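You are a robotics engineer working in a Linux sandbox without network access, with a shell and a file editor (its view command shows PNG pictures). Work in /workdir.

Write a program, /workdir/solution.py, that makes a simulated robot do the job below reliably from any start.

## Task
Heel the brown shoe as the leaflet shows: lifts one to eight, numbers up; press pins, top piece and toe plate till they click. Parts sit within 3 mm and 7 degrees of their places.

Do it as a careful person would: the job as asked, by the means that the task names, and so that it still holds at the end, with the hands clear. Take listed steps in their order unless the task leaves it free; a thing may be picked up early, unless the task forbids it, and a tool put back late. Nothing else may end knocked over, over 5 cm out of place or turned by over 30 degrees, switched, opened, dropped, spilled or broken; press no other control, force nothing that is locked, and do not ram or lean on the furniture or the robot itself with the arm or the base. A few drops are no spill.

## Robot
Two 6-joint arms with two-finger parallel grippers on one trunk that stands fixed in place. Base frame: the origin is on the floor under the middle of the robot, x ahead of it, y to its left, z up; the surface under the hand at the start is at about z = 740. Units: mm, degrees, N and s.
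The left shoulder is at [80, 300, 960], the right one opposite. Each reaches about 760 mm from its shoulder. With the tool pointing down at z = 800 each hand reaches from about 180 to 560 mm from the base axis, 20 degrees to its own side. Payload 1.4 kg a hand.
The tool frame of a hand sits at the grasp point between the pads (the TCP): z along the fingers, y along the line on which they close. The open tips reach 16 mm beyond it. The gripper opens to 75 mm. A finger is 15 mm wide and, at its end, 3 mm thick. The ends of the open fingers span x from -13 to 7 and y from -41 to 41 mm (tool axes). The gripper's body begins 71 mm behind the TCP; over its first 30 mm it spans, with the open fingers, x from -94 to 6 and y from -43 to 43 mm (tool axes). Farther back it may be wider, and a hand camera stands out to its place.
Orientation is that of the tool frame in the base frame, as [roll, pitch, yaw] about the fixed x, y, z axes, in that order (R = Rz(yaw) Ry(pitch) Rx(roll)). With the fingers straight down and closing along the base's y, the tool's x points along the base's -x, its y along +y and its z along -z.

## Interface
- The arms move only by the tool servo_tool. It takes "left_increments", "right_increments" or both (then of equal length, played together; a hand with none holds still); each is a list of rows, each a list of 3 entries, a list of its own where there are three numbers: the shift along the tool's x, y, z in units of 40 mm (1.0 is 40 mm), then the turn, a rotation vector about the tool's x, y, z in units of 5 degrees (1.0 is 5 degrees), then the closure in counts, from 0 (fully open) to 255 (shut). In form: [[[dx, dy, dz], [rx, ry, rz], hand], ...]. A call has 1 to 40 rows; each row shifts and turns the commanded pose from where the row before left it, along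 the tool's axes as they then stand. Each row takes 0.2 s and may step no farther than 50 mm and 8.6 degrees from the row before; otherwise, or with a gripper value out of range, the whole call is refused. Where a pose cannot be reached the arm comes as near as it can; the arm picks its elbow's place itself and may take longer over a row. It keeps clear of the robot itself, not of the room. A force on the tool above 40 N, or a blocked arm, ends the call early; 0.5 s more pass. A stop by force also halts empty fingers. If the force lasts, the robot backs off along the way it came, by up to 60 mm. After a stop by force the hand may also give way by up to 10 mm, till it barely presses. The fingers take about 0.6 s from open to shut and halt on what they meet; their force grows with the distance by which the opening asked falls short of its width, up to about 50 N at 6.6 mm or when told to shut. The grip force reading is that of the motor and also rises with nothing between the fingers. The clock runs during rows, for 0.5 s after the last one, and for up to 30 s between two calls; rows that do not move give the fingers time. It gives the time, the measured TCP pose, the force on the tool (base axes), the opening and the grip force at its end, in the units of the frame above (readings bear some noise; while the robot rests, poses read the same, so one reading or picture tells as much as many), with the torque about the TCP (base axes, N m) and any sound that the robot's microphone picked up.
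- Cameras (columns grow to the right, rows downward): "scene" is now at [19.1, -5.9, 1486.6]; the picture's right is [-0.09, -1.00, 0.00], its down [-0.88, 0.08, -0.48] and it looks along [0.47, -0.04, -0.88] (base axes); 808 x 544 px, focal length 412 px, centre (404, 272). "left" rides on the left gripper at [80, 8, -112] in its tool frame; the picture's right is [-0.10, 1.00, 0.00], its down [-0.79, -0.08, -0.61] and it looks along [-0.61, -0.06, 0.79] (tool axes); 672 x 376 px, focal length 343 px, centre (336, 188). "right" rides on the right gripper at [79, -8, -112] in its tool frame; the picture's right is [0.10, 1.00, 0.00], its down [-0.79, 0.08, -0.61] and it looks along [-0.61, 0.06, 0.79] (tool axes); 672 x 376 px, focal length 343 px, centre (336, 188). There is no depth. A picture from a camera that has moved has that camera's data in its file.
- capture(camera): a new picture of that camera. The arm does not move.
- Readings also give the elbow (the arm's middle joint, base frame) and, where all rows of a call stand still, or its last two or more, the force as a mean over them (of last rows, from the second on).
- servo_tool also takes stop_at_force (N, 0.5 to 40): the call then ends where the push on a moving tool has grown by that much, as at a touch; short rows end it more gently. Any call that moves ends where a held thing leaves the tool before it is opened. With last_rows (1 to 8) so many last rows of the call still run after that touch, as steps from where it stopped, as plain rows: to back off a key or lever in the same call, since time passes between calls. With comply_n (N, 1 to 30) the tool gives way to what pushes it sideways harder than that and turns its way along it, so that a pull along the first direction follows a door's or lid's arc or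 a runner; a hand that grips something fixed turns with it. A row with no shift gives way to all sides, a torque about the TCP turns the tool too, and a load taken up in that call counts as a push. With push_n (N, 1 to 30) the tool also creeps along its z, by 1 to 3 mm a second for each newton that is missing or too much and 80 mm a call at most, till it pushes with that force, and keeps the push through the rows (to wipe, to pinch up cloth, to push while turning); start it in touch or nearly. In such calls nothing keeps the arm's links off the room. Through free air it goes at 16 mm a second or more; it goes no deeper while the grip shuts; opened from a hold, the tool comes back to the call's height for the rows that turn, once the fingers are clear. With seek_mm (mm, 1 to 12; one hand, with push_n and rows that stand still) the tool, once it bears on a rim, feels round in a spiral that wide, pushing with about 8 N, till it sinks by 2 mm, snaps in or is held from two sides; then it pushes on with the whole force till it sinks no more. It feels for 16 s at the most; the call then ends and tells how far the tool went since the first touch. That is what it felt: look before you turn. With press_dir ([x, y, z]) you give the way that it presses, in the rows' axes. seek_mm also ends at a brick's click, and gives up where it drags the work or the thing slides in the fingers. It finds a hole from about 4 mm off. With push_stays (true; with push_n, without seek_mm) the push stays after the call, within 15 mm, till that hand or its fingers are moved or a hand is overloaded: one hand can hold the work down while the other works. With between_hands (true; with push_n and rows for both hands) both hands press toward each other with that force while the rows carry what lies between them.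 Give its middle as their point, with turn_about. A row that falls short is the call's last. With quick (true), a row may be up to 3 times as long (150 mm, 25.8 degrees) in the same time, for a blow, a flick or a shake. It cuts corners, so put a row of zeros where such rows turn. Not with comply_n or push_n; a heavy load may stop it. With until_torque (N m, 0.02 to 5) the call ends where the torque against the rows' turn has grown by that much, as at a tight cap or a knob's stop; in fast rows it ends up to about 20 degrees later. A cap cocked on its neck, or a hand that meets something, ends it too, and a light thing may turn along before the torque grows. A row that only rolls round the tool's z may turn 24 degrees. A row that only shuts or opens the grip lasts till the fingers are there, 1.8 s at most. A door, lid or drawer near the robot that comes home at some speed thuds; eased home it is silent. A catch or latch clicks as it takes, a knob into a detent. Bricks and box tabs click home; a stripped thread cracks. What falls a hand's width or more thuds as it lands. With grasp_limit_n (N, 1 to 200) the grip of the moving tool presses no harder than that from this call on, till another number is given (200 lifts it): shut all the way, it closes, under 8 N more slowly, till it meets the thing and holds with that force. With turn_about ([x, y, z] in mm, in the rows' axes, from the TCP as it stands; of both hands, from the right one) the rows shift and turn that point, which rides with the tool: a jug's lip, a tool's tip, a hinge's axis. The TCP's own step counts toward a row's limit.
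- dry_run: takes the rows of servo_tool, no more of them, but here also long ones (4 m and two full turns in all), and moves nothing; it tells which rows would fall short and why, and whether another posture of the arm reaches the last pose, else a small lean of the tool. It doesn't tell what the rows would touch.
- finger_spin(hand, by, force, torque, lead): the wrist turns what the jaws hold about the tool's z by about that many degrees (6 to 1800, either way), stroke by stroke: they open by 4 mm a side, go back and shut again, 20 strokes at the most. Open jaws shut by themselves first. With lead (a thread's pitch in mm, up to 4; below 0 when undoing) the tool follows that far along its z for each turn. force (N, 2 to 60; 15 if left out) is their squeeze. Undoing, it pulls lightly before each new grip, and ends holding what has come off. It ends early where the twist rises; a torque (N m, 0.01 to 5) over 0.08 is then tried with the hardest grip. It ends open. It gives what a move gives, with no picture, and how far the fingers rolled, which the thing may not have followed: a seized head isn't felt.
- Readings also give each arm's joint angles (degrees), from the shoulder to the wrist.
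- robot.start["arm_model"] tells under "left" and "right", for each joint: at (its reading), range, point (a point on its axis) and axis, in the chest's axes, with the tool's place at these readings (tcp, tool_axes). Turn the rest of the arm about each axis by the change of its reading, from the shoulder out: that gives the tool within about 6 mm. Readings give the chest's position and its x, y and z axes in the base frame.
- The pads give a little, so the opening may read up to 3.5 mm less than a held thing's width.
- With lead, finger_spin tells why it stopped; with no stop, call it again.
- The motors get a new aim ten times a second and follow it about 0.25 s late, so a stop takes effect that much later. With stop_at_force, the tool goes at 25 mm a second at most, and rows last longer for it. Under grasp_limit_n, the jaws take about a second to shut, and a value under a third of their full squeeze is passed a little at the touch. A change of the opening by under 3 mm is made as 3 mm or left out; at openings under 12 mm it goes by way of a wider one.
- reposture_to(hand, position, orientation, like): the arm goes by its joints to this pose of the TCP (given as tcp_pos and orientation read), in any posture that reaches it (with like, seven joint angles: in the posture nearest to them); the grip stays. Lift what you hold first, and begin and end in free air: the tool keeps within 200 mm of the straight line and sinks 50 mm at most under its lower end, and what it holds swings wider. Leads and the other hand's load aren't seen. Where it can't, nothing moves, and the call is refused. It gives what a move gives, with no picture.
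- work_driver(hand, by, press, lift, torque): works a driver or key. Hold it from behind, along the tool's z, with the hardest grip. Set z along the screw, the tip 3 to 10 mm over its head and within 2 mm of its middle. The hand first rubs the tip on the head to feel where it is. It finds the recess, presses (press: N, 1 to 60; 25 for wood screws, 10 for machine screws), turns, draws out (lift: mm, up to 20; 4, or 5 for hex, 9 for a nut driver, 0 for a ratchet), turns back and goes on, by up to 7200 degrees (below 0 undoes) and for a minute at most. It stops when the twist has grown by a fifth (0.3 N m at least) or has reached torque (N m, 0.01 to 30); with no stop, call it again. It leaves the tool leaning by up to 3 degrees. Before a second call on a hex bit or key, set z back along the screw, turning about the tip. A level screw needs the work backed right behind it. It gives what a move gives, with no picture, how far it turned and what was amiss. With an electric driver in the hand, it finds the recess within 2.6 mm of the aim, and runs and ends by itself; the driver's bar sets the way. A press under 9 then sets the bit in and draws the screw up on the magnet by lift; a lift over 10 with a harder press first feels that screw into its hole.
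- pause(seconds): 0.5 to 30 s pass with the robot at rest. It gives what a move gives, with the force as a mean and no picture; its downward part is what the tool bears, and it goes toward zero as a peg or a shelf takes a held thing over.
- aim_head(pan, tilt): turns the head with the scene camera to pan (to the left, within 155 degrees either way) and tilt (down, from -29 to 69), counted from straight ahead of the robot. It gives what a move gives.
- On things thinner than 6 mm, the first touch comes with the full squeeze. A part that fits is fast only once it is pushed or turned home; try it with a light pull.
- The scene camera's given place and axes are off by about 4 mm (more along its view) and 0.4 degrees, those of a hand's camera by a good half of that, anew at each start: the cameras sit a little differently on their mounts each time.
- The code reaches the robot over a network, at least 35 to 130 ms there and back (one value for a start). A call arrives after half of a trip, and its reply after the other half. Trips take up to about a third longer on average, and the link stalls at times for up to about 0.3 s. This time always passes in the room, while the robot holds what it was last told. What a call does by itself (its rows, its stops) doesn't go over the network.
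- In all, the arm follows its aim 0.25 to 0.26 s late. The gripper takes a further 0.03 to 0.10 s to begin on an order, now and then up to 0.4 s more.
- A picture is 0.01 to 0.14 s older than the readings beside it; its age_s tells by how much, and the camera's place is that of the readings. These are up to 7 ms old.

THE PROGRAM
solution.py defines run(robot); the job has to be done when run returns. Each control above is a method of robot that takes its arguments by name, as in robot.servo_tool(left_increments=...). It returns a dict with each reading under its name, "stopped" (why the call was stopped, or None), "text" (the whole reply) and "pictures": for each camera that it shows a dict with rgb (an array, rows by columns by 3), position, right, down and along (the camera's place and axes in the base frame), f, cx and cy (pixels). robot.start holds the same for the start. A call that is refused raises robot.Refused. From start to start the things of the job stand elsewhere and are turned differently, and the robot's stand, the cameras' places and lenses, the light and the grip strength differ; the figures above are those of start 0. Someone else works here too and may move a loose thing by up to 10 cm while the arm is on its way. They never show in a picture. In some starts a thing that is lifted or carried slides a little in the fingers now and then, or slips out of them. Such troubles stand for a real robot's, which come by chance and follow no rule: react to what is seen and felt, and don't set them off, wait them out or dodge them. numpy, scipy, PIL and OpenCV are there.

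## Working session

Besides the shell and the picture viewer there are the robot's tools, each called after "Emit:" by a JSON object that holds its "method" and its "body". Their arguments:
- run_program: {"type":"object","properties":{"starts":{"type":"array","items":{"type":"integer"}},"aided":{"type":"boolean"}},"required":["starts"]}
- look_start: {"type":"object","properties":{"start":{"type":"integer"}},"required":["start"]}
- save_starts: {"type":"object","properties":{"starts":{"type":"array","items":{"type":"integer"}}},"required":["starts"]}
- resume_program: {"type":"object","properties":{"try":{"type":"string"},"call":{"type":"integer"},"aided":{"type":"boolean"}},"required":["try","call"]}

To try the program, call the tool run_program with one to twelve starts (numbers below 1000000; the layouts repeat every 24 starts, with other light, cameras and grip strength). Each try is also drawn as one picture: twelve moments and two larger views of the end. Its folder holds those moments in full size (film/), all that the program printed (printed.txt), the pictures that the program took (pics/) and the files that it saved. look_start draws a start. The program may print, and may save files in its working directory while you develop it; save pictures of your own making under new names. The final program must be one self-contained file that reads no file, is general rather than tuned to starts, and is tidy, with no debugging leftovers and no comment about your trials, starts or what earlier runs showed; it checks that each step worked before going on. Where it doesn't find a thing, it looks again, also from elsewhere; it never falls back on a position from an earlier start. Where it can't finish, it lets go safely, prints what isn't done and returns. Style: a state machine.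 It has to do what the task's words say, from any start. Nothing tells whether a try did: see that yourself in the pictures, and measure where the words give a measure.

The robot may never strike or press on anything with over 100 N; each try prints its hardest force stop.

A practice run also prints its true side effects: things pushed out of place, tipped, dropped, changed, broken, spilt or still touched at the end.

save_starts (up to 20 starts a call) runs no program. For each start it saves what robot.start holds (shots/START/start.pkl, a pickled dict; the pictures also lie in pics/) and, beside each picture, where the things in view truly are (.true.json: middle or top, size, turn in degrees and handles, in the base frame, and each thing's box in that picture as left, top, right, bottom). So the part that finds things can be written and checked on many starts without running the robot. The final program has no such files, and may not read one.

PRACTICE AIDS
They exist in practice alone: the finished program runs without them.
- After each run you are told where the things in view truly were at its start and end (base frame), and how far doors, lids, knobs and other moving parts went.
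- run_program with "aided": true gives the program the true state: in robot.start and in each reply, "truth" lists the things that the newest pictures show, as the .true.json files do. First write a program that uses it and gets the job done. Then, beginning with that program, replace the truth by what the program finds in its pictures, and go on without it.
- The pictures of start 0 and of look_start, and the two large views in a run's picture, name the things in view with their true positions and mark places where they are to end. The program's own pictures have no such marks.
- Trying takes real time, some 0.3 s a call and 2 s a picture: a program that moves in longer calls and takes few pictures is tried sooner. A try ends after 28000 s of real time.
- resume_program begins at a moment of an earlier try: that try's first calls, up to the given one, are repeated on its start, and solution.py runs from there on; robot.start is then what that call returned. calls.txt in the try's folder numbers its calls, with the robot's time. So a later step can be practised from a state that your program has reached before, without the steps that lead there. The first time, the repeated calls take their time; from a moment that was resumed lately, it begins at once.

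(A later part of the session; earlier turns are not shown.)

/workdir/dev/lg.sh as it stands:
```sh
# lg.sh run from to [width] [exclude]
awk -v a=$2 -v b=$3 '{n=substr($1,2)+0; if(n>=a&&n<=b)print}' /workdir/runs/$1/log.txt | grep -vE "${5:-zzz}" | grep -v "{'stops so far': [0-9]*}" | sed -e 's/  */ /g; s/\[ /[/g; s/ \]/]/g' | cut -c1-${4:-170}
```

Emit:
{"method": "run_program", "body": {"starts": [52,56,60,62,66,37,39,40,41,35,45,47], "aided": true}}

```text
start 52: the program ran to its end; ended at 658 s after 381 calls; force stops 0; side effects: none; picture: runs/027_start52/film.png
truly, at the start (base frame, mm): number one heel lift middle [590.0, 305.0, 760.0], turned -90.0 degrees; number two heel lift middle [475.0, -281.0, 760.0], turned -90.0 degrees; number three heel lift middle [475.0, 197.0, 760.0], turned -90.0 degrees; number four heel lift middle [590.0, -389.0, 760.0], turned -90.0 degrees; number five heel lift middle [590.0, 195.0, 760.0], turned -90.0 degrees; number six heel lift middle [475.0, 298.0, 760.0], turned -90.0 degrees; number seven heel lift middle [475.0, -393.0, 760.0], turned -90.0 degrees; number eight heel lift middle [590.0, -289.0, 760.0], turned -90.0 degrees; heel pin middle [395.0, -65.0, 775.0], turned -90.0 degrees; heel pin middle [395.0, -110.0, 775.0], turned -90.0 degrees; rubber top piece middle [395.0, 30.0, 762.0], turned -90.0 degrees; toe plate middle [394.0, -197.0, 757.0], turned -90.0 degrees; brown lasted shoe middle [550.0, -75.0, 828.0], turned -90.0 degrees; heel building board middle [505.0, -45.0, 752.0], turned -90.0 degrees; blue sock middle [756.0, -469.0, 743.0], its own corners (two of the hem, then the upper outer ends) [[697.0, -611.0, 745.0], [827.0, -479.0, 744.0], [772.0, -305.0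, 745.0], [714.0, -327.0, 748.0]], the middle of its top edge [743.0, -489.0, 743.0], 100% lying open; red flannel middle [769.0, 506.0, 758.0], its own corners [[713.0, 558.0, 741.0], [744.0, 451.0, 741.0], [875.0, 431.0, 741.0], [824.0, 617.0, 741.0]], 35% lying open
truly, at the end (base frame, mm): number one heel lift middle [550.0, 28.0, 874.0], turned -90.0 degrees; number two heel lift middle [550.0, 27.0, 879.0], turned -90.0 degrees; number three heel lift middle [550.0, 26.0, 883.0], turned -89.0 degrees; number four heel lift middle [550.0, 25.0, 888.0], turned -89.0 degrees; number five heel lift middle [550.0, 23.0, 892.0], turned -90.0 degrees; number six heel lift middle [554.0, 144.0, 751.0], turned 95.0 degrees; number seven heel lift middle [475.0, -393.0, 760.0], turned -90.0 degrees; number eight heel lift middle [591.0, -286.0, 760.0], turned -91.0 degrees; heel pin middle [550.0, 5.0, 887.0], turned -71.0 degrees; heel pin middle [550.0, 27.0, 887.0], turned -67.0 degrees; rubber top piece middle [395.0, 30.0, 762.0], turned -90.0 degrees; toe plate middle [394.0, -197.0, 757.0], turned -90.0 degrees; brown lasted shoe middle [550.0, -75.0, 828.0], turned -90.0 degrees; heel building board middle [505.0, -45.0, 752.0], turned -90.0 degrees
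Stopped: the lift 6 is nowhere to be seen. Not done: lift 6, lift 7, lift 8, top piece, toe plate.

start 56: the program ran to its end; ended at 240 s after 145 calls; force stops 0; side effects: none; picture: runs/027_start56/film.png
truly, at the start (base frame, mm): number one heel lift middle [490.0, 405.0, 760.0], turned -90.0 degrees; number two heel lift middle [375.0, -181.0, 760.0], turned -90.0 degrees; number three heel lift middle [375.0, 297.0, 760.0], turned -90.0 degrees; number four heel lift middle [490.0, -289.0, 760.0], turned -90.0 degrees; number five heel lift middle [490.0, 295.0, 760.0], turned -90.0 degrees; number six heel lift middle [375.0, 398.0, 760.0], turned -90.0 degrees; number seven heel lift middle [375.0, -293.0, 760.0], turned -90.0 degrees; number eight heel lift middle [490.0, -189.0, 760.0], turned -90.0 degrees; rubber top piece middle [295.0, 130.0, 762.0], turned -90.0 degrees; toe plate middle [294.0, -97.0, 757.0], turned -90.0 degrees; brown lasted shoe middle [450.0, 25.0, 828.0], turned -90.0 degrees; heel building board middle [405.0, 55.0, 752.0], turned -90.0 degrees; blue sock middle [656.0, -369.0, 743.0], its own corners (two of the hem, then the upper outer ends) [[597.0, -511.0, 745.0], [727.0, -379.0, 744.0], [672.0, -205.0, 745.0], [614.0, -227.0, 748.0]], the middle of its top edge [643.0, -389.0, 743.0], 100% lying open; yellow duster middle [733.0, 409.0, 756.0], its own corners [[834.0, 457.0, 741.0], [808.0, 344.0, 741.0], [743.0, 309.0, 771.0], [621.0, 414.0, 741.0]], 36% lying open; blue sock middle [761.0, -369.0, 743.0], its own corners (two of the hem, then the upper outer ends) [[702.0, -512.0, 744.0], [832.0, -379.0, 744.0], [777.0, -205.0, 745.0], [719.0, -227.0, 748.0]], the middle of its top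 edge [748.0, -389.0, 743.0], 100% lying open; heel leaflet middle [720.0, 34.0, 873.0], turned -92.0 degrees
truly, at the end (base frame, mm): number one heel lift middle [518.0, 184.0, 751.0], turned -70.0 degrees; number two heel lift middle [375.0, -181.0, 760.0], turned -90.0 degrees; number three heel lift middle [375.0, 297.0, 760.0], turned -90.0 degrees; number four heel lift middle [490.0, -289.0, 760.0], turned -90.0 degrees; number five heel lift middle [490.0, 295.0, 760.0], turned -90.0 degrees; number six heel lift middle [375.0, 398.0, 760.0], turned -90.0 degrees; number seven heel lift middle [375.0, -293.0, 760.0], turned -90.0 degrees; number eight heel lift middle [490.0, -189.0, 760.0], turned -90.0 degrees; heel pin middle [450.0, 127.0, 886.0], turned -61.0 degrees; heel pin middle [450.0, 105.0, 886.0], turned -63.0 degrees; rubber top piece middle [295.0, 130.0, 762.0], turned -90.0 degrees; toe plate middle [294.0, -97.0, 757.0], turned -90.0 degrees; brown lasted shoe middle [450.0, 25.0, 828.0], turned -90.0 degrees; heel building board middle [405.0, 55.0, 752.0], turned -90.0 degrees; blue sock middle [656.0, -369.0, 743.0], its own corners (two of the hem, then the upper outer ends) [[597.0, -511.0, 745.0], [727.0, -379.0, 744.0], [672.0, -205.0, 745.0], [614.0, -227.0, 748.0]], the middle of its top edge [643.0, -389.0, 743.0], 100% lying open
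Stopped: the lift 1 is nowhere to be seen. Not done: lift 1, lift 2, lift 3, lift 4, lift 5, lift 6, lift 7, lift 8, top piece, toe plate.

start 60: the program ran to its end; ended at 885 s after 581 calls; force stops 0; side effects: none; picture: runs/027_start60/film.png
truly, at the start (base frame, mm): number one heel lift middle [540.0, 355.0, 760.0], turned -90.0 degrees; number two heel lift middle [425.0, -231.0, 760.0], turned -90.0 degrees; number three heel lift middle [425.0, 247.0, 760.0], turned -90.0 degrees; number four heel lift middle [540.0, -339.0, 760.0], turned -90.0 degrees; number five heel lift middle [540.0, 245.0, 760.0], turned -90.0 degrees; number six heel lift middle [425.0, 348.0, 760.0], turned -90.0 degrees; number seven heel lift middle [425.0, -343.0, 760.0], turned -90.0 degrees; number eight heel lift middle [540.0, -239.0, 760.0], turned -90.0 degrees; rubber top piece middle [345.0, 80.0, 762.0], turned -90.0 degrees; toe plate middle [344.0, -147.0, 757.0], turned -90.0 degrees; brown lasted shoe middle [500.0, -25.0, 828.0], turned -90.0 degrees; heel building board middle [455.0, 5.0, 752.0], turned -90.0 degrees; blue sock middle [706.0, -419.0, 743.0], its own corners (two of the hem, then the upper outer ends) [[647.0, -561.0, 745.0], [777.0, -429.0, 744.0], [722.0, -255.0, 745.0], [664.0, -277.0, 748.0]], the middle of its top edge [693.0, -439.0, 743.0], 100% lying open; yellow duster middle [783.0, 359.0, 756.0], its own corners [[884.0, 407.0, 741.0], [858.0, 294.0, 741.0], [793.0, 259.0, 771.0], [671.0, 364.0, 741.0]], 36% lying open; red flannel middle [719.0, 556.0, 758.0], its own corners [[663.0, 608.0, 741.0], [694.0, 501.0, 741.0], [825.0, 481.0, 741.0], [774.0, 667.0, 741.0]], 35% lying open
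truly, at the end (base frame, mm): number one heel lift middle [500.0, 78.0, 874.0], turned -90.0 degrees; number two heel lift middle [500.0, 76.0, 879.0], turned -90.0 degrees; number three heel lift middle [500.0, 75.0, 883.0], turned -90.0 degrees; number four heel lift middle [501.0, 74.0, 887.0], turned -91.0 degrees; number five heel lift middle [500.0, 73.0, 892.0], turned -91.0 degrees; number six heel lift middle [500.0, 72.0, 896.0], turned -91.0 degrees; number seven heel lift middle [500.0, 71.0, 901.0], turned -91.0 degrees; number eight heel lift middle [500.0, 70.0, 905.0], turned -91.0 degrees; rubber top piece middle [500.0, 68.0, 913.0], turned -91.0 degrees; toe plate middle [507.0, -162.0, 910.0], turned -90.0 degrees; brown lasted shoe middle [500.0, -25.0, 828.0], turned -90.0 degrees; heel building board middle [455.0, 5.0, 752.0], turned -90.0 degrees
Stopped: the toe plate does not go on. Not done: toe plate.

start 62: the program ran to its end; ended at 413 s after 250 calls; force stops 0; side effects: none; picture: runs/027_start62/film.png
truly, at the start (base frame, mm): number one heel lift middle [540.0, 305.0, 760.0], turned -90.0 degrees; number two heel lift middle [425.0, -281.0, 760.0], turned -90.0 degrees; number three heel lift middle [425.0, 197.0, 760.0], turned -90.0 degrees; number four heel lift middle [540.0, -389.0, 760.0], turned -90.0 degrees; number five heel lift middle [540.0, 195.0, 760.0], turned -90.0 degrees; number six heel lift middle [425.0, 298.0, 760.0], turned -90.0 degrees; number seven heel lift middle [425.0, -393.0, 760.0], turned -90.0 degrees; number eight heel lift middle [540.0, -289.0, 760.0], turned -90.0 degrees; heel pin middle [345.0, -110.0, 775.0], turned -90.0 degrees; rubber top piece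 middle [345.0, 30.0, 762.0], turned -90.0 degrees; toe plate middle [344.0, -197.0, 757.0], turned -90.0 degrees; brown lasted shoe middle [500.0, -75.0, 828.0], turned -90.0 degrees; heel building board middle [455.0, -45.0, 752.0], turned -90.0 degrees; blue sock middle [706.0, -469.0, 743.0], its own corners (two of the hem, then the upper outer ends) [[647.0, -611.0, 745.0], [777.0, -479.0, 744.0], [722.0, -305.0, 745.0], [664.0, -327.0, 748.0]], the middle of its top edge [693.0, -489.0, 743.0], 100% lying open; red flannel middle [719.0, 506.0, 758.0], its own corners [[663.0, 558.0, 741.0], [694.0, 451.0, 741.0], [825.0, 431.0, 741.0], [774.0, 617.0, 741.0]], 35% lying open; yellow duster middle [783.0, 309.0, 756.0], its own corners [[884.0, 357.0, 741.0], [858.0, 244.0, 741.0], [793.0, 209.0, 771.0], [671.0, 314.0, 741.0]], 36% lying open
truly, at the end (base frame, mm): number one heel lift middle [500.0, 28.0, 874.0], turned -91.0 degrees; number two heel lift middle [501.0, 27.0, 879.0], turned -91.0 degrees; number three heel lift middle [500.0, 26.0, 883.0], turned -91.0 degrees; number four heel lift middle [501.0, 24.0, 888.0], turned -91.0 degrees; number five heel lift middle [498.0, 22.0, 911.0], turned -92.0 degrees; number six heel lift middle [425.0, 298.0, 760.0], turned -90.0 degrees; number seven heel lift middle [425.0, -393.0, 760.0], turned -90.0 degrees; number eight heel lift middle [540.0, -289.0, 760.0], turned -90.0 degrees; heel pin middle [501.0, 5.0, 887.0], turned -67.0 degrees; rubber top piece middle [345.0, 30.0, 762.0], turned -90.0 degrees; toe plate middle [344.0, -197.0, 757.0], turned -90.0 degrees; brown lasted shoe middle [500.0, -75.0, 828.0], turned -90.0 degrees; heel building board middle [455.0, -45.0, 752.0], turned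 -90.0 degrees
Stopped: the lift 5 is not where it was expected. Not done: lift 5, lift 6, lift 7, lift 8, top piece, toe plate.

start 66: the program ran to its end; ended at 746 s after 478 calls; force stops 0; side effects: none; picture: runs/027_start66/film.png
truly, at the start (base frame, mm): number one heel lift middle [490.0, 405.0, 760.0], turned -90.0 degrees; number two heel lift middle [375.0, -181.0, 760.0], turned -90.0 degrees; number three heel lift middle [375.0, 297.0, 760.0], turned -90.0 degrees; number four heel lift middle [490.0, -289.0, 760.0], turned -90.0 degrees; number five heel lift middle [490.0, 295.0, 760.0], turned -90.0 degrees; number six heel lift middle [375.0, 398.0, 760.0], turned -90.0 degrees; number seven heel lift middle [375.0, -293.0, 760.0], turned -90.0 degrees; number eight heel lift middle [490.0, -189.0, 760.0], turned -90.0 degrees; rubber top piece middle [295.0, 130.0, 762.0], turned -90.0 degrees; green box left lid wing middle [432.0, 308.0, 621.0], turned to 0.0 degrees (shut 90.0, open 0.0); brown lasted shoe middle [450.0, 25.0, 828.0], turned -90.0 degrees; heel building board middle [405.0, 55.0, 752.0], turned -90.0 degrees; blue sock middle [656.0, -369.0, 743.0], its own corners (two of the hem, then the upper outer ends) [[597.0, -511.0, 745.0], [727.0, -379.0, 744.0], [672.0, -205.0, 745.0], [614.0, -227.0, 748.0]], the middle of its top edge [643.0, -389.0, 743.0], 100% lying open; yellow duster middle [733.0, 409.0, 756.0], its own corners [[834.0, 457.0, 741.0], [808.0, 344.0, 741.0], [743.0, 309.0, 771.0], [621.0, 414.0, 741.0]], 36% lying open; left-foot cork footbed middle [505.0, -282.0, 514.0], turned 90.0 degrees; right-foot sandal sole middle [505.0, 260.0, 524.0], turned 90.0 degrees
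truly, at the end (base frame, mm): number one heel lift middle [450.0, 127.0, 874.0], turned -90.0 degrees; number two heel lift middle [450.0, 126.0, 879.0], turned -90.0 degrees; number three heel lift middle [450.0, 125.0, 883.0], turned -90.0 degrees; number four heel lift middle [450.0, 124.0, 887.0], turned -90.0 degrees; number five heel lift middle [450.0, 122.0, 892.0], turned -90.0 degrees; number six heel lift middle [450.0, 122.0, 896.0], turned -91.0 degrees; number seven heel lift middle [451.0, 121.0, 901.0], turned -91.0 degrees; number eight heel lift middle [451.0, 119.0, 905.0], turned -91.0 degrees; rubber top piece middle [450.0, 118.0, 913.0], turned -91.0 degrees; toe plate middle [453.0, -101.0, 908.0], turned -90.0 degrees; brown lasted shoe middle [450.0, 25.0, 828.0], turned -90.0 degrees; green box left lid wing middle [432.0, 308.0, 621.0], turned to 0.0 degrees (shut 90.0, open 0.0); heel building board middle [405.0, 55.0, 752.0], turned -90.0 degrees; blue sock middle [656.0, -369.0, 743.0], its own corners (two of the hem, then the upper outer ends) [[597.0, -511.0, 745.0], [727.0, -379.0, 744.0], [672.0, -205.0, 745.0], [614.0, -227.0, 748.0]], the middle of its top edge [643.0, -389.0, 743.0], 100% lying open
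truly, parts that move: green box left lid wing turns from 90 (shut) to 0 (open) degrees: 0 at the start, 0 to 0 on the way, 0 at the end

start 37: the program ran to its end; ended at 465 s after 307 calls; force stops 0; side effects: none; picture: runs/027_start37/film.png
truly, at the start (base frame, mm): number one heel lift middle [540.0, 355.0, 760.0], turned -90.0 degrees; number two heel lift middle [425.0, -231.0, 760.0], turned -90.0 degrees; number three heel lift middle [425.0, 247.0, 760.0], turned -90.0 degrees; number four heel lift middle [540.0, -339.0, 760.0], turned -90.0 degrees; number five heel lift middle [540.0, 245.0, 760.0], turned -90.0 degrees; number six heel lift middle [425.0, 348.0, 760.0], turned -90.0 degrees; number seven heel lift middle [425.0, -343.0, 760.0], turned -90.0 degrees; number eight heel lift middle [540.0, -239.0, 760.0], turned -90.0 degrees; rubber top piece middle [345.0, 80.0, 762.0], turned -90.0 degrees; toe plate middle [344.0, -147.0, 757.0], turned -90.0 degrees; green box left lid wing middle [482.0, 258.0, 621.0], turned to 0.0 degrees (shut 90.0, open 0.0); brown lasted shoe middle [500.0, -25.0, 828.0], turned -90.0 degrees; heel building board middle [455.0, 5.0, 752.0], turned -90.0 degrees; blue sock middle [706.0, -419.0, 743.0], its own corners (two of the hem, then the upper outer ends) [[647.0, -561.0, 745.0], [777.0, -429.0, 744.0], [722.0, -255.0, 745.0], [664.0, -277.0, 748.0]], the middle of its top edge [693.0, -439.0, 743.0], 100% lying open; left-foot cork footbed middle [555.0, -332.0, 514.0], turned 90.0 degrees; right-foot cork footbed middle [555.0, 342.0, 514.0], turned 90.0 degrees
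truly, at the end (base frame, mm): number one heel lift middle [500.0, 78.0, 874.0], turned -91.0 degrees; number two heel lift middle [500.0, 77.0, 879.0], turned -91.0 degrees; number three heel lift middle [500.0, 76.0, 883.0], turned -90.0 degrees; number four heel lift middle [500.0, 73.0, 888.0], turned -90.0 degrees; number five heel lift middle [551.0, 202.0, 756.0], turned -90.0 degrees; number six heel lift middle [425.0, 348.0, 760.0], turned -90.0 degrees; number seven heel lift middle [425.0, -343.0, 760.0], turned -90.0 degrees; number eight heel lift middle [540.0, -239.0, 760.0], turned -90.0 degrees; heel pin middle [500.0, 55.0, 887.0], turned -66.0 degrees; rubber top piece middle [345.0, 80.0, 762.0], turned -90.0 degrees; toe plate middle [344.0, -147.0, 757.0], turned -90.0 degrees; brown lasted shoe middle [500.0, -25.0, 828.0], turned -90.0 degrees; green box left lid wing middle [482.0, 258.0, 621.0], turned to 0.0 degrees (shut 90.0, open 0.0); heel building board middle [455.0, 5.0, 752.0], turned -90.0 degrees; yellow right-foot shoe last middle [90.0, -698.0, 1074.0], turned 99.0 degrees
truly, parts that move: green box left lid wing turns from 90 (shut) to 0 (open) degrees: 0 at the start, 0 to 0 on the way, 0 at the end
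Stopped: the lift 5 is not where it was expected. Not done: lift 5, lift 6, lift 7, lift 8, top piece, toe plate.

start 39: the program ran to its end; ended at 417 s after 252 calls; force stops 0; side effects: none; picture: runs/027_start39/film.png
truly, at the start (base frame, mm): number one heel lift middle [590.0, 405.0, 760.0], turned -90.0 degrees; number two heel lift middle [475.0, -181.0, 760.0], turned -90.0 degrees; number three heel lift middle [475.0, 297.0, 760.0], turned -90.0 degrees; number four heel lift middle [590.0, -289.0, 760.0], turned -90.0 degrees; number five heel lift middle [590.0, 295.0, 760.0], turned -90.0 degrees; number six heel lift middle [475.0, 398.0, 760.0], turned -90.0 degrees; number seven heel lift middle [475.0, -293.0, 760.0], turned -90.0 degrees; number eight heel lift middle [590.0, -189.0, 760.0], turned -90.0 degrees; rubber top piece middle [395.0, 130.0, 762.0], turned -90.0 degrees; toe plate middle [394.0, -97.0, 757.0], turned -90.0 degrees; green box left lid wing middle [532.0, 308.0, 621.0], turned to 0.0 degrees (shut 90.0, open 0.0); heel building board middle [505.0, 55.0, 752.0], turned -90.0 degrees; brown lasted shoe middle [550.0, 25.0, 828.0], turned -90.0 degrees; blue sock middle [756.0, -369.0, 743.0], its own corners (two of the hem, then the upper outer ends) [[697.0, -511.0, 745.0], [827.0, -379.0, 744.0], [772.0, -205.0, 745.0], [714.0, -227.0, 748.0]], the middle of its top edge [743.0, -389.0, 743.0], 100% lying open; box lid middle [310.0, -648.0, 668.0], turned -90.0 degrees; left-foot cork footbed middle [605.0, -282.0, 514.0], turned 90.0 degrees
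truly, at the end (base frame, mm): number one heel lift middle [550.0, 127.0, 874.0], turned -90.0 degrees; number two heel lift middle [550.0, 126.0, 879.0], turned -90.0 degrees; number three heel lift middle [550.0, 125.0, 883.0], turned -90.0 degrees; number four heel lift middle [549.0, 124.0, 888.0], turned -90.0 degrees; number five heel lift middle [596.0, 207.0, 751.0], turned -130.0 degrees; number six heel lift middle [475.0, 398.0, 760.0], turned -90.0 degrees; number seven heel lift middle [475.0, -293.0, 760.0], turned -90.0 degrees; number eight heel lift middle [590.0, -189.0, 760.0], turned -90.0 degrees; heel pin middle [550.0, 105.0, 887.0], turned -72.0 degrees; heel pin middle [550.0, 127.0, 887.0], turned -63.0 degrees; rubber top piece middle [395.0, 130.0, 762.0], turned -90.0 degrees; toe plate middle [394.0, -97.0, 757.0], turned -90.0 degrees; heel building board middle [505.0, 55.0, 752.0], turned -90.0 degrees; brown lasted shoe middle [550.0, 25.0, 828.0], turned -90.0 degrees; green box left lid wing middle [532.0, 308.0, 621.0], turned to 0.0 degrees (shut 90.0, open 0.0)
truly, parts that move: green box left lid wing turns from 90 (shut) to 0 (open) degrees: 0 at the start, 0 to 0 on the way, 0 at the end
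Stopped: the lift 5 is out of reach. Not done: lift 5, lift 6, lift 7, lift 8, top piece, toe plate.

start 40: the program ran to its end; ended at 532 s after 319 calls; force stops 0; side effects: none; picture: runs/027_start40/film.png
truly, at the start (base frame, mm): number one heel lift middle [590.0, 405.0, 760.0], turned -90.0 degrees; number two heel lift middle [475.0, -181.0, 760.0], turned -90.0 degrees; number three heel lift middle [475.0, 297.0, 760.0], turned -90.0 degrees; number four heel lift middle [590.0, -289.0, 760.0], turned -90.0 degrees; number five heel lift middle [590.0, 295.0, 760.0], turned -90.0 degrees; number six heel lift middle [475.0, 398.0, 760.0], turned -90.0 degrees; number seven heel lift middle [475.0, -293.0, 760.0], turned -90.0 degrees; number eight heel lift middle [590.0, -189.0, 760.0], turned -90.0 degrees; rubber top piece middle [395.0, 130.0, 762.0], turned -90.0 degrees; toe plate middle [394.0, -97.0, 757.0], turned -90.0 degrees; green box left lid wing middle [532.0, 308.0, 621.0], turned to 0.0 degrees (shut 90.0, open 0.0); heel building board middle [505.0, 55.0, 752.0], turned -90.0 degrees; brown lasted shoe middle [550.0, 25.0, 828.0], turned -90.0 degrees; blue sock middle [756.0, -369.0, 743.0], its own corners (two of the hem, then the upper outer ends) [[697.0, -511.0, 745.0], [827.0, -379.0, 744.0], [772.0, -205.0, 745.0], [714.0, -227.0, 748.0]], the middle of its top edge [743.0, -389.0, 743.0], 100% lying open; box lid middle [310.0, -648.0, 668.0], turned -90.0 degrees; left-foot cork footbed middle [605.0, -282.0, 514.0], turned 90.0 degrees
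truly, at the end (base frame, mm): number one heel lift middle [550.0, 128.0, 874.0], turned -90.0 degrees; number two heel lift middle [550.0, 126.0, 879.0], turned -90.0 degrees; number three heel lift middle [566.0, 189.0, 751.0], turned 39.0 degrees; number four heel lift middle [590.0, -289.0, 760.0], turned -90.0 degrees; number five heel lift middle [590.0, 295.0, 760.0], turned -90.0 degrees; number six heel lift middle [475.0, 398.0, 760.0], turned -90.0 degrees; number seven heel lift middle [475.0, -293.0, 760.0], turned -90.0 degrees; number eight heel lift middle [590.0, -189.0, 760.0], turned -90.0 degrees; heel pin middle [550.0, 105.0, 887.0], turned -71.0 degrees; heel pin middle [550.0, 127.0, 887.0], turned -64.0 degrees; rubber top piece middle [395.0, 130.0, 762.0], turned -90.0 degrees; toe plate middle [394.0, -97.0, 757.0], turned -90.0 degrees; yellow right-foot shoe last middle [140.0, -648.0, 1074.0], turned 99.0 degrees; heel building board middle [505.0, 55.0, 752.0], turned -90.0 degrees; brown lasted shoe middle [550.0, 25.0, 828.0], turned -90.0 degrees; green box left lid wing middle [532.0, 308.0, 621.0], turned to 0.0 degrees (shut 90.0, open 0.0)
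truly, parts that move: green box left lid wing turns from 90 (shut) to 0 (open) degrees: 0 at the start, 0 to 0 on the way, 0 at the end
Stopped: the lift 3 is nowhere to be seen. Not done: lift 3, lift 4, lift 5, lift 6, lift 7, lift 8, top piece, toe plate.

start 41: the program ran to its end; ended at 295 s after 186 calls; force stops 0; side effects: none; picture: runs/027_start41/film.png
truly, at the start (base frame, mm): number one heel lift middle [590.0, 355.0, 760.0], turned -90.0 degrees; number two heel lift middle [475.0, -231.0, 760.0], turned -90.0 degrees; number three heel lift middle [475.0, 247.0, 760.0], turned -90.0 degrees; number four heel lift middle [590.0, -339.0, 760.0], turned -90.0 degrees; number five heel lift middle [590.0, 245.0, 760.0], turned -90.0 degrees; number six heel lift middle [475.0, 348.0, 760.0], turned -90.0 degrees; number seven heel lift middle [475.0, -343.0, 760.0], turned -90.0 degrees; number eight heel lift middle [590.0, -239.0, 760.0], turned -90.0 degrees; rubber top piece middle [395.0, 80.0, 762.0], turned -90.0 degrees; toe plate middle [394.0, -147.0, 757.0], turned -90.0 degrees; brown lasted shoe middle [550.0, -25.0, 828.0], turned -90.0 degrees; heel building board middle [505.0, 5.0, 752.0], turned -90.0 degrees; blue sock middle [756.0, -419.0, 743.0], its own corners (two of the hem, then the upper outer ends) [[697.0, -561.0, 745.0], [827.0, -429.0, 744.0], [772.0, -255.0, 745.0], [714.0, -277.0, 748.0]], the middle of its top edge [743.0, -439.0, 743.0], 100% lying open
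truly, at the end (base frame, mm): number one heel lift middle [550.0, 78.0, 874.0], turned -90.0 degrees; number two heel lift middle [550.0, 77.0, 879.0], turned -90.0 degrees; number three heel lift middle [490.0, 66.0, 761.0], turned -72.0 degrees; number four heel lift middle [590.0, -339.0, 760.0], turned -90.0 degrees; number five heel lift middle [590.0, 245.0, 760.0], turned -90.0 degrees; number six heel lift middle [475.0, 348.0, 760.0], turned -90.0 degrees; number seven heel lift middle [475.0, -343.0, 760.0], turned -90.0 degrees; number eight heel lift middle [590.0, -239.0, 760.0], turned -90.0 degrees; heel pin middle [550.0, 55.0, 886.0], turned -70.0 degrees; heel pin middle [550.0, 77.0, 886.0], turned -64.0 degrees; rubber top piece middle [395.0, 80.0, 762.0], turned -90.0 degrees; toe plate middle [394.0, -147.0, 757.0], turned -90.0 degrees; brown lasted shoe middle [550.0, -25.0, 828.0], turned -90.0 degrees; heel building board middle [505.0, 5.0, 752.0], turned -90.0 degrees
Stopped: the lift 3 is out of reach. Not done: lift 3, lift 4, lift 5, lift 6, lift 7, lift 8, top piece, toe plate.

start 35: the program ran to its end; ended at 542 s after 336 calls; force stops 0; side effects: none; picture: runs/027_start35/film.png
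truly, at the start (base frame, mm): number one heel lift middle [540.0, 455.0, 760.0], turned -90.0 degrees; number two heel lift middle [425.0, -131.0, 760.0], turned -90.0 degrees; number three heel lift middle [425.0, 347.0, 760.0], turned -90.0 degrees; number four heel lift middle [540.0, -239.0, 760.0], turned -90.0 degrees; number five heel lift middle [540.0, 345.0, 760.0], turned -90.0 degrees; number six heel lift middle [425.0, 448.0, 760.0], turned -90.0 degrees; number seven heel lift middle [425.0, -243.0, 760.0], turned -90.0 degrees; number eight heel lift middle [540.0, -139.0, 760.0], turned -90.0 degrees; rubber top piece middle [345.0, 180.0, 762.0], turned -90.0 degrees; brown lasted shoe middle [500.0, 75.0, 828.0], turned -90.0 degrees; heel building board middle [455.0, 105.0, 752.0], turned -90.0 degrees; blue sock middle [706.0, -319.0, 743.0], its own corners (two of the hem, then the upper outer ends) [[647.0, -461.0, 745.0], [777.0, -329.0, 744.0], [722.0, -155.0, 745.0], [664.0, -177.0, 748.0]], the middle of its top edge [693.0, -339.0, 743.0], 100% lying open; right-foot sandal sole middle [555.0, 310.0, 524.0], turned 90.0 degrees; right-foot cork footbed middle [555.0, 442.0, 514.0], turned 90.0 degrees; heel leaflet middle [792.0, 120.0, 873.0], turned -81.0 degrees; shoe box middle [260.0, -598.0, 623.0], turned -90.0 degrees
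truly, at the end (base frame, mm): number one heel lift middle [500.0, 178.0, 874.0], turned -90.0 degrees; number two heel lift middle [500.0, 176.0, 879.0], turned -90.0 degrees; number three heel lift middle [500.0, 176.0, 883.0], turned -90.0 degrees; number four heel lift middle [500.0, 174.0, 888.0], turned -90.0 degrees; number five heel lift middle [501.0, 172.0, 892.0], turned -89.0 degrees; number six heel lift middle [501.0, 171.0, 897.0], turned -90.0 degrees; number seven heel lift middle [500.0, 170.0, 901.0], turned -90.0 degrees; number eight heel lift middle [406.0, 86.0, 751.0], turned -83.0 degrees; heel pin middle [501.0, 155.0, 887.0], turned -68.0 degrees; rubber top piece middle [345.0, 180.0, 762.0], turned -90.0 degrees; toe plate middle [344.0, -47.0, 757.0], turned -90.0 degrees; brown lasted shoe middle [500.0, 75.0, 828.0], turned -90.0 degrees; heel building board middle [455.0, 105.0, 752.0], turned -90.0 degrees; yellow right-foot shoe last middle [90.0, -598.0, 1074.0], turned 99.0 degrees
Stopped: the lift 8 is nowhere to be seen. Not done: lift 8, top piece, toe plate.

start 45: the program ran to its end; ended at 398 s after 237 calls; force stops 0; side effects: none; picture: runs/027_start45/film.png
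truly, at the start (base frame, mm): number one heel lift middle [540.0, 305.0, 760.0], turned -90.0 degrees; number two heel lift middle [425.0, -281.0, 760.0], turned -90.0 degrees; number three heel lift middle [425.0, 197.0, 760.0], turned -90.0 degrees; number four heel lift middle [540.0, -389.0, 760.0], turned -90.0 degrees; number five heel lift middle [540.0, 195.0, 760.0], turned -90.0 degrees; number six heel lift middle [425.0, 298.0, 760.0], turned -90.0 degrees; number seven heel lift middle [425.0, -393.0, 760.0], turned -90.0 degrees; number eight heel lift middle [540.0, -289.0, 760.0], turned -90.0 degrees; heel pin middle [345.0, -110.0, 775.0], turned -90.0 degrees; rubber top piece middle [345.0, 30.0, 762.0], turned -90.0 degrees; toe plate middle [344.0, -197.0, 757.0], turned -90.0 degrees; brown lasted shoe middle [500.0, -75.0, 828.0], turned -90.0 degrees; heel building board middle [455.0, -45.0, 752.0], turned -90.0 degrees; blue sock middle [706.0, -469.0, 743.0], its own corners (two of the hem, then the upper outer ends) [[647.0, -611.0, 745.0], [777.0, -479.0, 744.0], [722.0, -305.0, 745.0], [664.0, -327.0, 748.0]], the middle of its top edge [693.0, -489.0, 743.0], 100% lying open; yellow duster middle [783.0, 309.0, 756.0], its own corners [[884.0, 357.0, 741.0], [858.0, 244.0, 741.0], [793.0, 209.0, 771.0], [671.0, 314.0, 741.0]], 36% lying open; heel leaflet middle [774.0, -73.0, 873.0], turned -92.0 degrees
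truly, at the end (base frame, mm): number one heel lift middle [500.0, 28.0, 874.0], turned -91.0 degrees; number two heel lift middle [500.0, 27.0, 879.0], turned -91.0 degrees; number three heel lift middle [500.0, 25.0, 883.0], turned -91.0 degrees; number four heel lift middle [502.0, 23.0, 911.0], turned -93.0 degrees; number five heel lift middle [540.0, 195.0, 760.0], turned -90.0 degrees; number six heel lift middle [425.0, 298.0, 760.0], turned -90.0 degrees; number seven heel lift middle [425.0, -393.0, 760.0], turned -90.0 degrees; number eight heel lift middle [540.0, -289.0, 760.0], turned -90.0 degrees; heel pin middle [500.0, 5.0, 886.0], turned -72.0 degrees; heel pin middle [500.0, 27.0, 886.0], turned -67.0 degrees; rubber top piece middle [345.0, 30.0, 762.0], turned -90.0 degrees; toe plate middle [344.0, -197.0, 757.0], turned -90.0 degrees; brown lasted shoe middle [500.0, -75.0, 828.0], turned -90.0 degrees; heel building board middle [455.0, -45.0, 752.0], turned -90.0 degrees
Stopped: the lift 4 is nowhere to be seen. Not done: lift 4, lift 5, lift 6, lift 7, lift 8, top piece, toe plate.

start 47: the program ran to its end; ended at 387 s after 250 calls; force stops 0; side effects: none; picture: runs/027_start47/film.png
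truly, at the start (base frame, mm): number one heel lift middle [540.0, 255.0, 760.0], turned -90.0 degrees; number two heel lift middle [425.0, -331.0, 760.0], turned -90.0 degrees; number three heel lift middle [425.0, 147.0, 760.0], turned -90.0 degrees; number four heel lift middle [540.0, -439.0, 760.0], turned -90.0 degrees; number five heel lift middle [540.0, 145.0, 760.0], turned -90.0 degrees; number six heel lift middle [425.0, 248.0, 760.0], turned -90.0 degrees; number seven heel lift middle [425.0, -443.0, 760.0], turned -90.0 degrees; number eight heel lift middle [540.0, -339.0, 760.0], turned -90.0 degrees; heel pin middle [345.0, -115.0, 775.0], turned -90.0 degrees; heel pin middle [345.0, -160.0, 775.0], turned -90.0 degrees; toe plate middle [344.0, -247.0, 757.0], turned -90.0 degrees; brown lasted shoe middle [500.0, -125.0, 828.0], turned -90.0 degrees; heel building board middle [455.0, -95.0, 752.0], turned -90.0 degrees; red flannel middle [719.0, 456.0, 758.0], its own corners [[663.0, 508.0, 741.0], [694.0, 401.0, 741.0], [825.0, 381.0, 741.0], [774.0, 567.0, 741.0]], 35% lying open; heel leaflet middle [750.0, -130.0, 873.0], turned -95.0 degrees; blue sock middle [706.0, -519.0, 743.0], its own corners (two of the hem, then the upper outer ends) [[647.0, -661.0, 745.0], [777.0, -529.0, 744.0], [722.0, -355.0, 745.0], [664.0, -377.0, 748.0]], the middle of its top edge [693.0, -539.0, 743.0], 100% lying open
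truly, at the end (base frame, mm): number one heel lift middle [500.0, -22.0, 874.0], turned -90.0 degrees; number two heel lift middle [501.0, -23.0, 879.0], turned -90.0 degrees; number three heel lift middle [500.0, -24.0, 883.0], turned -90.0 degrees; number four heel lift middle [501.0, -25.0, 888.0], turned -90.0 degrees; number five heel lift middle [501.0, -26.0, 892.0], turned -90.0 degrees; number six heel lift middle [501.0, -28.0, 897.0], turned -90.0 degrees; number seven heel lift middle [544.0, -297.0, 759.0], turned -83.0 degrees; number eight heel lift middle [540.0, -339.0, 760.0], turned -90.0 degrees; heel pin middle [501.0, -22.0, 887.0], turned -92.0 degrees; heel pin middle [501.0, -45.0, 887.0], turned -83.0 degrees; rubber top piece middle [345.0, -20.0, 762.0], turned -90.0 degrees; toe plate middle [344.0, -247.0, 757.0], turned -90.0 degrees; brown lasted shoe middle [500.0, -125.0, 828.0], turned -90.0 degrees; heel building board middle [455.0, -95.0, 752.0], turned -90.0 degrees
Stopped: the lift 7 is out of reach. Not done: lift 7, lift 8, top piece, toe plate.
```

```bash
cd /workdir; cat > dev/drops.py <<'E'
import glob,sys,re
for d in sorted(glob.glob('/workdir/runs/%s_*'%sys.argv[1])):
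    out=[]
    for l in open(d+'/log.txt'):
        c=l[1:].split()[0] if l.startswith('[') else ''; t=l.split('] ',1)[-1].strip()
        if t.startswith('DROP'): out.append('\n%s @%s %s'%(d.split('start')[1],c,re.sub(r'\.\d|,|None','',t[5:].split(']')[0])+']'))
        elif not out: continue
        elif t.startswith('LANDED'): out.append('-> '+re.sub(r'\.\d|,','',t[t.index('['):]))
        elif t.startswith('XX'): out.append('X'+t.split()[1][:3]+':'+t.split()[-1][:6])
        elif t.startswith('sits'): out.append('SITS')
        elif t.startswith('found'): out.append('f')
        elif 'Traceback' in t: out.append('CRASH')
    print(' '.join(out).replace('Xoff:stoppe ',''),end='')
print()
E
python dev/drops.py 027
```

```text
35 @250 lift 7 12 26 [343 47 844] -> [386 -5 751] -88 0 f SITS 
35 @290 lift 8 21 34 [346 57 821] -> [406 86 751] -83 180 Xloc:seen
37 @106 lift 2 2 24 [417 -232 825] -> [419 -233 760] -90 0 f SITS 
37 @167 lift 3 3 27 [433 248 845] -> [422 248 760] -90 0 f SITS 
37 @205 lift 4 3 31 [545 -340 871] -> [534 -338 760] -90 0 f SITS 
37 @279 lift 5 5 27 [545 165 933] -> [551 202 756] -90 10 f Xrea:expect f Xrea:expect f Xrea:expect
39 @229 lift 5 11 27 [538 124 1056] -> [596 207 751] -130 0 f Xrea:reach f Xrea:reach f Xrea:reach
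40 @275 lift 3 9 28 [538 156 1067] -> [566 189 751] 39 180 Xloc:seen
41 @117 lift 2 13 23 [389 -27 802] -> [392 -38 767] -89 0 f SITS 
41 @163 lift 3 13 27 [545 73 1001] -> [490 66 761] -72 22 f Xrea:reach f Xrea:reach f Xrea:reach
45 @150 lift 3 2 25 [431 194 836] -> [420 199 760] -90 0 f SITS 
45 @191 lift 4 20 33 [491 23 975] -> [502 23 911] -93 20 Xloc:seen
47 @226 lift 7 12 30 [543 -223 968] -> [544 -297 759] -83 18 f Xrea:reach f Xrea:reach f Xrea:reach
52 @154 lift 4 19 33 [543 22 1002] -> [485 80 751] 50 0 f SITS 
52 @219 lift 5 5 29 [592 118 930] -> [599 153 756] -90 10 f SITS 
52 @258 lift 6 7 26 [562 137 937] -> [556 191 756] -90 12 f f Xgra:expect Xloc:seen
56 @100 lift 1 12 27 [445 131 1025] -> [518 184 751] -70 180 Xloc:seen
60 @265 lift 7 7 25 [398 -170 836] -> [416 -241 760] -89 0 f SITS 
60 @322 lift 8 10 32 [534 -237 959] -> [538 -239 760] -90 0 f SITS 
60 @377 top piece 12 22 [499 64 955] -> [500 68 914] -91 0 f SITS 
60 @432 toe plate 15 24 [502 -152 952] -> [504 -162 910] -90 23 f Xoff:on Xoff:on Xoff:on
62 @195 lift 5 16 26 [496 27 943] -> [498 22 911] -92 51 f Xrea:expect f Xrea:expect f Xrea:expect
66 @208 lift 5 6 28 [498 226 941] -> [504 281 760] -90 0 f SITS 
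66 @245 lift 6 3 27 [410 360 852] -> [371 397 760] -90 0 f SITS 
66 @282 lift 7 16 29 [298 10 838] -> [293 13 767] -90 0 f SITS 
66 @320 lift 8 6 32 [482 -190 879] -> [487 -189 760] -90 0 f SITS 
66 @357 top piece 2 24 [299 121 842] -> [292 134 762] -90 0 f SITS 
66 @409 toe plate 12 24 [454 -102 972] -> [453 -101 909] -88 0 f SITS SITS
```

```bash
cd /workdir; grep -l "left the tool" runs/027*/log.txt; sh dev/lg.sh 027_start37 279 300 230 "settle\|swing" | head -24; echo; sh dev/lg.sh 027_start52 258 300 200 "settle\|est-true" | head -30
```

```text
runs/027_start40/log.txt
runs/027_start47/log.txt
runs/027_start52/log.txt
runs/027_start60/log.txt
[279 425] DROP lift 5 5 27 [545.8, 165.9, 933.0] None
[279 425] XX offer lift 5 the arm was stopped
[279 425] == RECOVER lift 5 the arm was stopped
[282 431] swing 12.0 missing -7.9 [0.3 0.1 -1.1]
[285 433] LANDED lift 5 [551.0, 202.0, 756.0] -90.0 10
[285 433] look l shoe:0.97/0.19[0.5 0.2 -0.1 0.1 -0. 0.] L4:0.96/0.61 pin 2:0.82/1.00
[285 433] est-true lift 4[2.8 -5.5 -1.2] pin 1[2.8 -6.3 -1.] pin 2[2.9 -6.2 -1.] true []
[287 436] look l shoe:0.95/0.55[-0.1 -0.3 0.7 -0.2 0. -0.] L4:0.83/0.69
[287 436] est-true lift 4[2.8 -5.6 -1.2] pin 1[2.8 -6.3 -1.] pin 2[2.9 -6.3 -1.] true []
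[287 436] found lift 5 [550.15 189.14 760.97] 81.6
[287 436] == REACH lift 5 
[287 436] plan lift 5 left tilt 25 yaw -8 z 761.0 to shoe [11. 50. 83. 24. 90. -1.] [29. 41. 67. 52. 101. 23.]
[289 442] settle [0, 1, 2, 3, 4, 5] [11. 47. 81. 27. 90. -1.] dq [0. -0.06 -0.24 -0.06 0.04 -0.14] dp [1.91 -0.18 1.77]
[290 442] look l ~L5:0.55/1.00[2. -1.4 -3.9 0.1 -0.2 0.1]
[290 442] est-true lift 4[2.8 -5.6 -1.2] lift 5[0.1 -6.2 2.9] true [([551.0, 202.0, 756.0], -90.0, 10)]
[290 442] follow lift 5 False ['0.58/1.00 [2.2 -2.3 -4.9 0.2 -0.2 -0.2]', '0.59/1.00 [2.5 -3. -5.7 0.4 -0.5 -0.3]']
[290 442] XX reach lift 5 the lift 5 is not where it was expected
[290 442] == RECOVER lift 5 the lift 5 is not where it was expected
[292 444] swing 12.0 missing 0.4 [5.7 -0.6 -2.1]
[294 446] look l ~shoe:0.86/0.15[-0.3 0.2 0.7 -0.1 -0. -0.1] L4:1.00/0.65 pin 2:0.91/1.00
[294 446] est-true lift 4[2.8 -5.6 -1.2] pin 1[2.8 -6.3 -1.] pin 2[2.9 -6.3 -1.] true []
[294 446] found lift 5 [552.3 192.11 759.02] 88.7
[294 446] == REACH lift 5 
[294 446] plan lift 5 left tilt 28 yaw -1 z 759.0 to shoe [12. 49. 87. 18. 94. 6.] [29. 39. 72. 46. 102. 23.]

[258 443] !! servo_tool {'heard': 'thud'}
[258 443] DROP lift 6 7 26 [562.1, 137.9, 937.4] thud
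[258 443] XX offer lift 6 the arm was stopped
[258 443] == RECOVER lift 6 the arm was stopped
[262 452] swing 12.0 missing 2.2 [6.4 -3.2 0.3]
[265 454] LANDED lift 6 [556.0, 191.0, 756.0] -90.0 12
[265 454] look l shoe:1.00/0.30[1.3 -0.6 -0.8 0.1 -0.1 0.1] L5:0.96/0.68
[265 454] est-true lift 5[-4.1 -1.9 -0.3] pin 1[-4.1 -1.7 -0.7] pin 2[-4. -1.7 -0.7] true []
[267 457] look l shoe:1.00/0.52[0. -0.1 1. -0.1 0.1 -0.] L5:0.95/0.37
[267 457] est-true lift 5[-4.1 -1.8 -0.4] pin 1[-4.1 -1.6 -0.7] pin 2[-4.1 -1.6 -0.7] true []
[267 457] found lift 6 [549.27 183. 760.31] 89.7
[267 457] == REACH lift 6 
[267 457] plan lift 6 left tilt 31 yaw -0 z 760.3 to block [13. 45. 95. 8. 94. 13.] [51. 55. 69. 41. 106. 51.]
[269 465] settle [0, 1, 2, 3, 4, 5] [13. 42. 93. 12. 94. 13.] dq [0.06 -0.06 -0.07 -0.24 -0.15 -0.02] dp [1.28 -1.31 1.22]
[270 465] look l L6:0.97/1.00[1.7 -0.4 -3.5 -1.9 -2.2 0.2]
[270 465] est-true lift 5[-4.2 -1.7 -0.4] lift 6[-5.3 -1.2 -0.9] pin 1[-4.2 -1.5 -0.7] pin 2[-4.1 -1.5 -0.7] true [([556.0, 191.0, 756.0], -90.0, 12)]
[271 468] settle [0, 2, 3, 4, 5] [13. 44. 96. 6. 96. 13.] dq [-0.14 0.08 0.05 -0.27 -0.46 -0.07] dp [0.42 -0.18 -0.55]
[272 468] look l L6:0.94/1.00[-1.3 0.3 -0.4 -0.2 -0.2 -0.2]
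[272 468] est-true lift 5[-4.4 -1.9 -0.4] lift 6[-5.3 -1.4 -1.1] pin 1[-4.3 -1.7 -0.7] pin 2[-4.3 -1.7 -0.7] true [([556.0, 191.0, 756.0], -90.0, 12)]
[273 470] settle [3, 4, 5] [13. 44. 96. 6. 95. 13.] dq [-0.09 -0.08 -0.05 0.01 -0.24 -0.13] dp [0.53 0.06 0.9]
[274 470] look l L6:0.93/1.00[0.2 -0.7 0.5 -0.2 -0. 0.1]
[274 470] est-true lift 5[-4.2 -1.9 -0.4] lift 6[-5.2 -1.4 -1.] pin 1[-4.2 -1.7 -0.7] pin 2[-4.1 -1.7 -0.7] true [([556.0, 191.0, 756.0], -90.0, 12)]
[274 470] lined up [0.18 -0.25 -0.12 0.96 0.56 -0.4] 7.6
[275 472] swing -12.6 missing 0.1 [6.02 2.83 -3.17] [-1.9 1.1 2.2]
[276 474] grip 56.0 [5.76 2.95 -3.23]
[276 474] opening 56.0
[276 474] == OFFER lift 6 
[277 482] settle [0, 1, 2, 3, 4, 5] [51. 54. 67. 45. 105. 50.] dq [0.07 -0.2 0.15 -0.08 0.03 -0.1] dp [-0.37 -0.31 1.02]
[278 482] look l block:0.86/0.67 L8:0.88/0.54 top piece:0.86/1.00 toe plate:0.95/1.00 L6:0.86/1.00[-0. 0.3 -0.5 -0.2 -0. 0.7]
[278 482] est-true lift 5[-4.2 -1.9 -0.4] lift 6[-5.1 -1.3 0.4] pin 1[-4.1 -1.7 -0.8] pin 2[-4.1 -1.7 -0.7] true [([394.0, -87.0, 788.0], -90.0, 1)]
```

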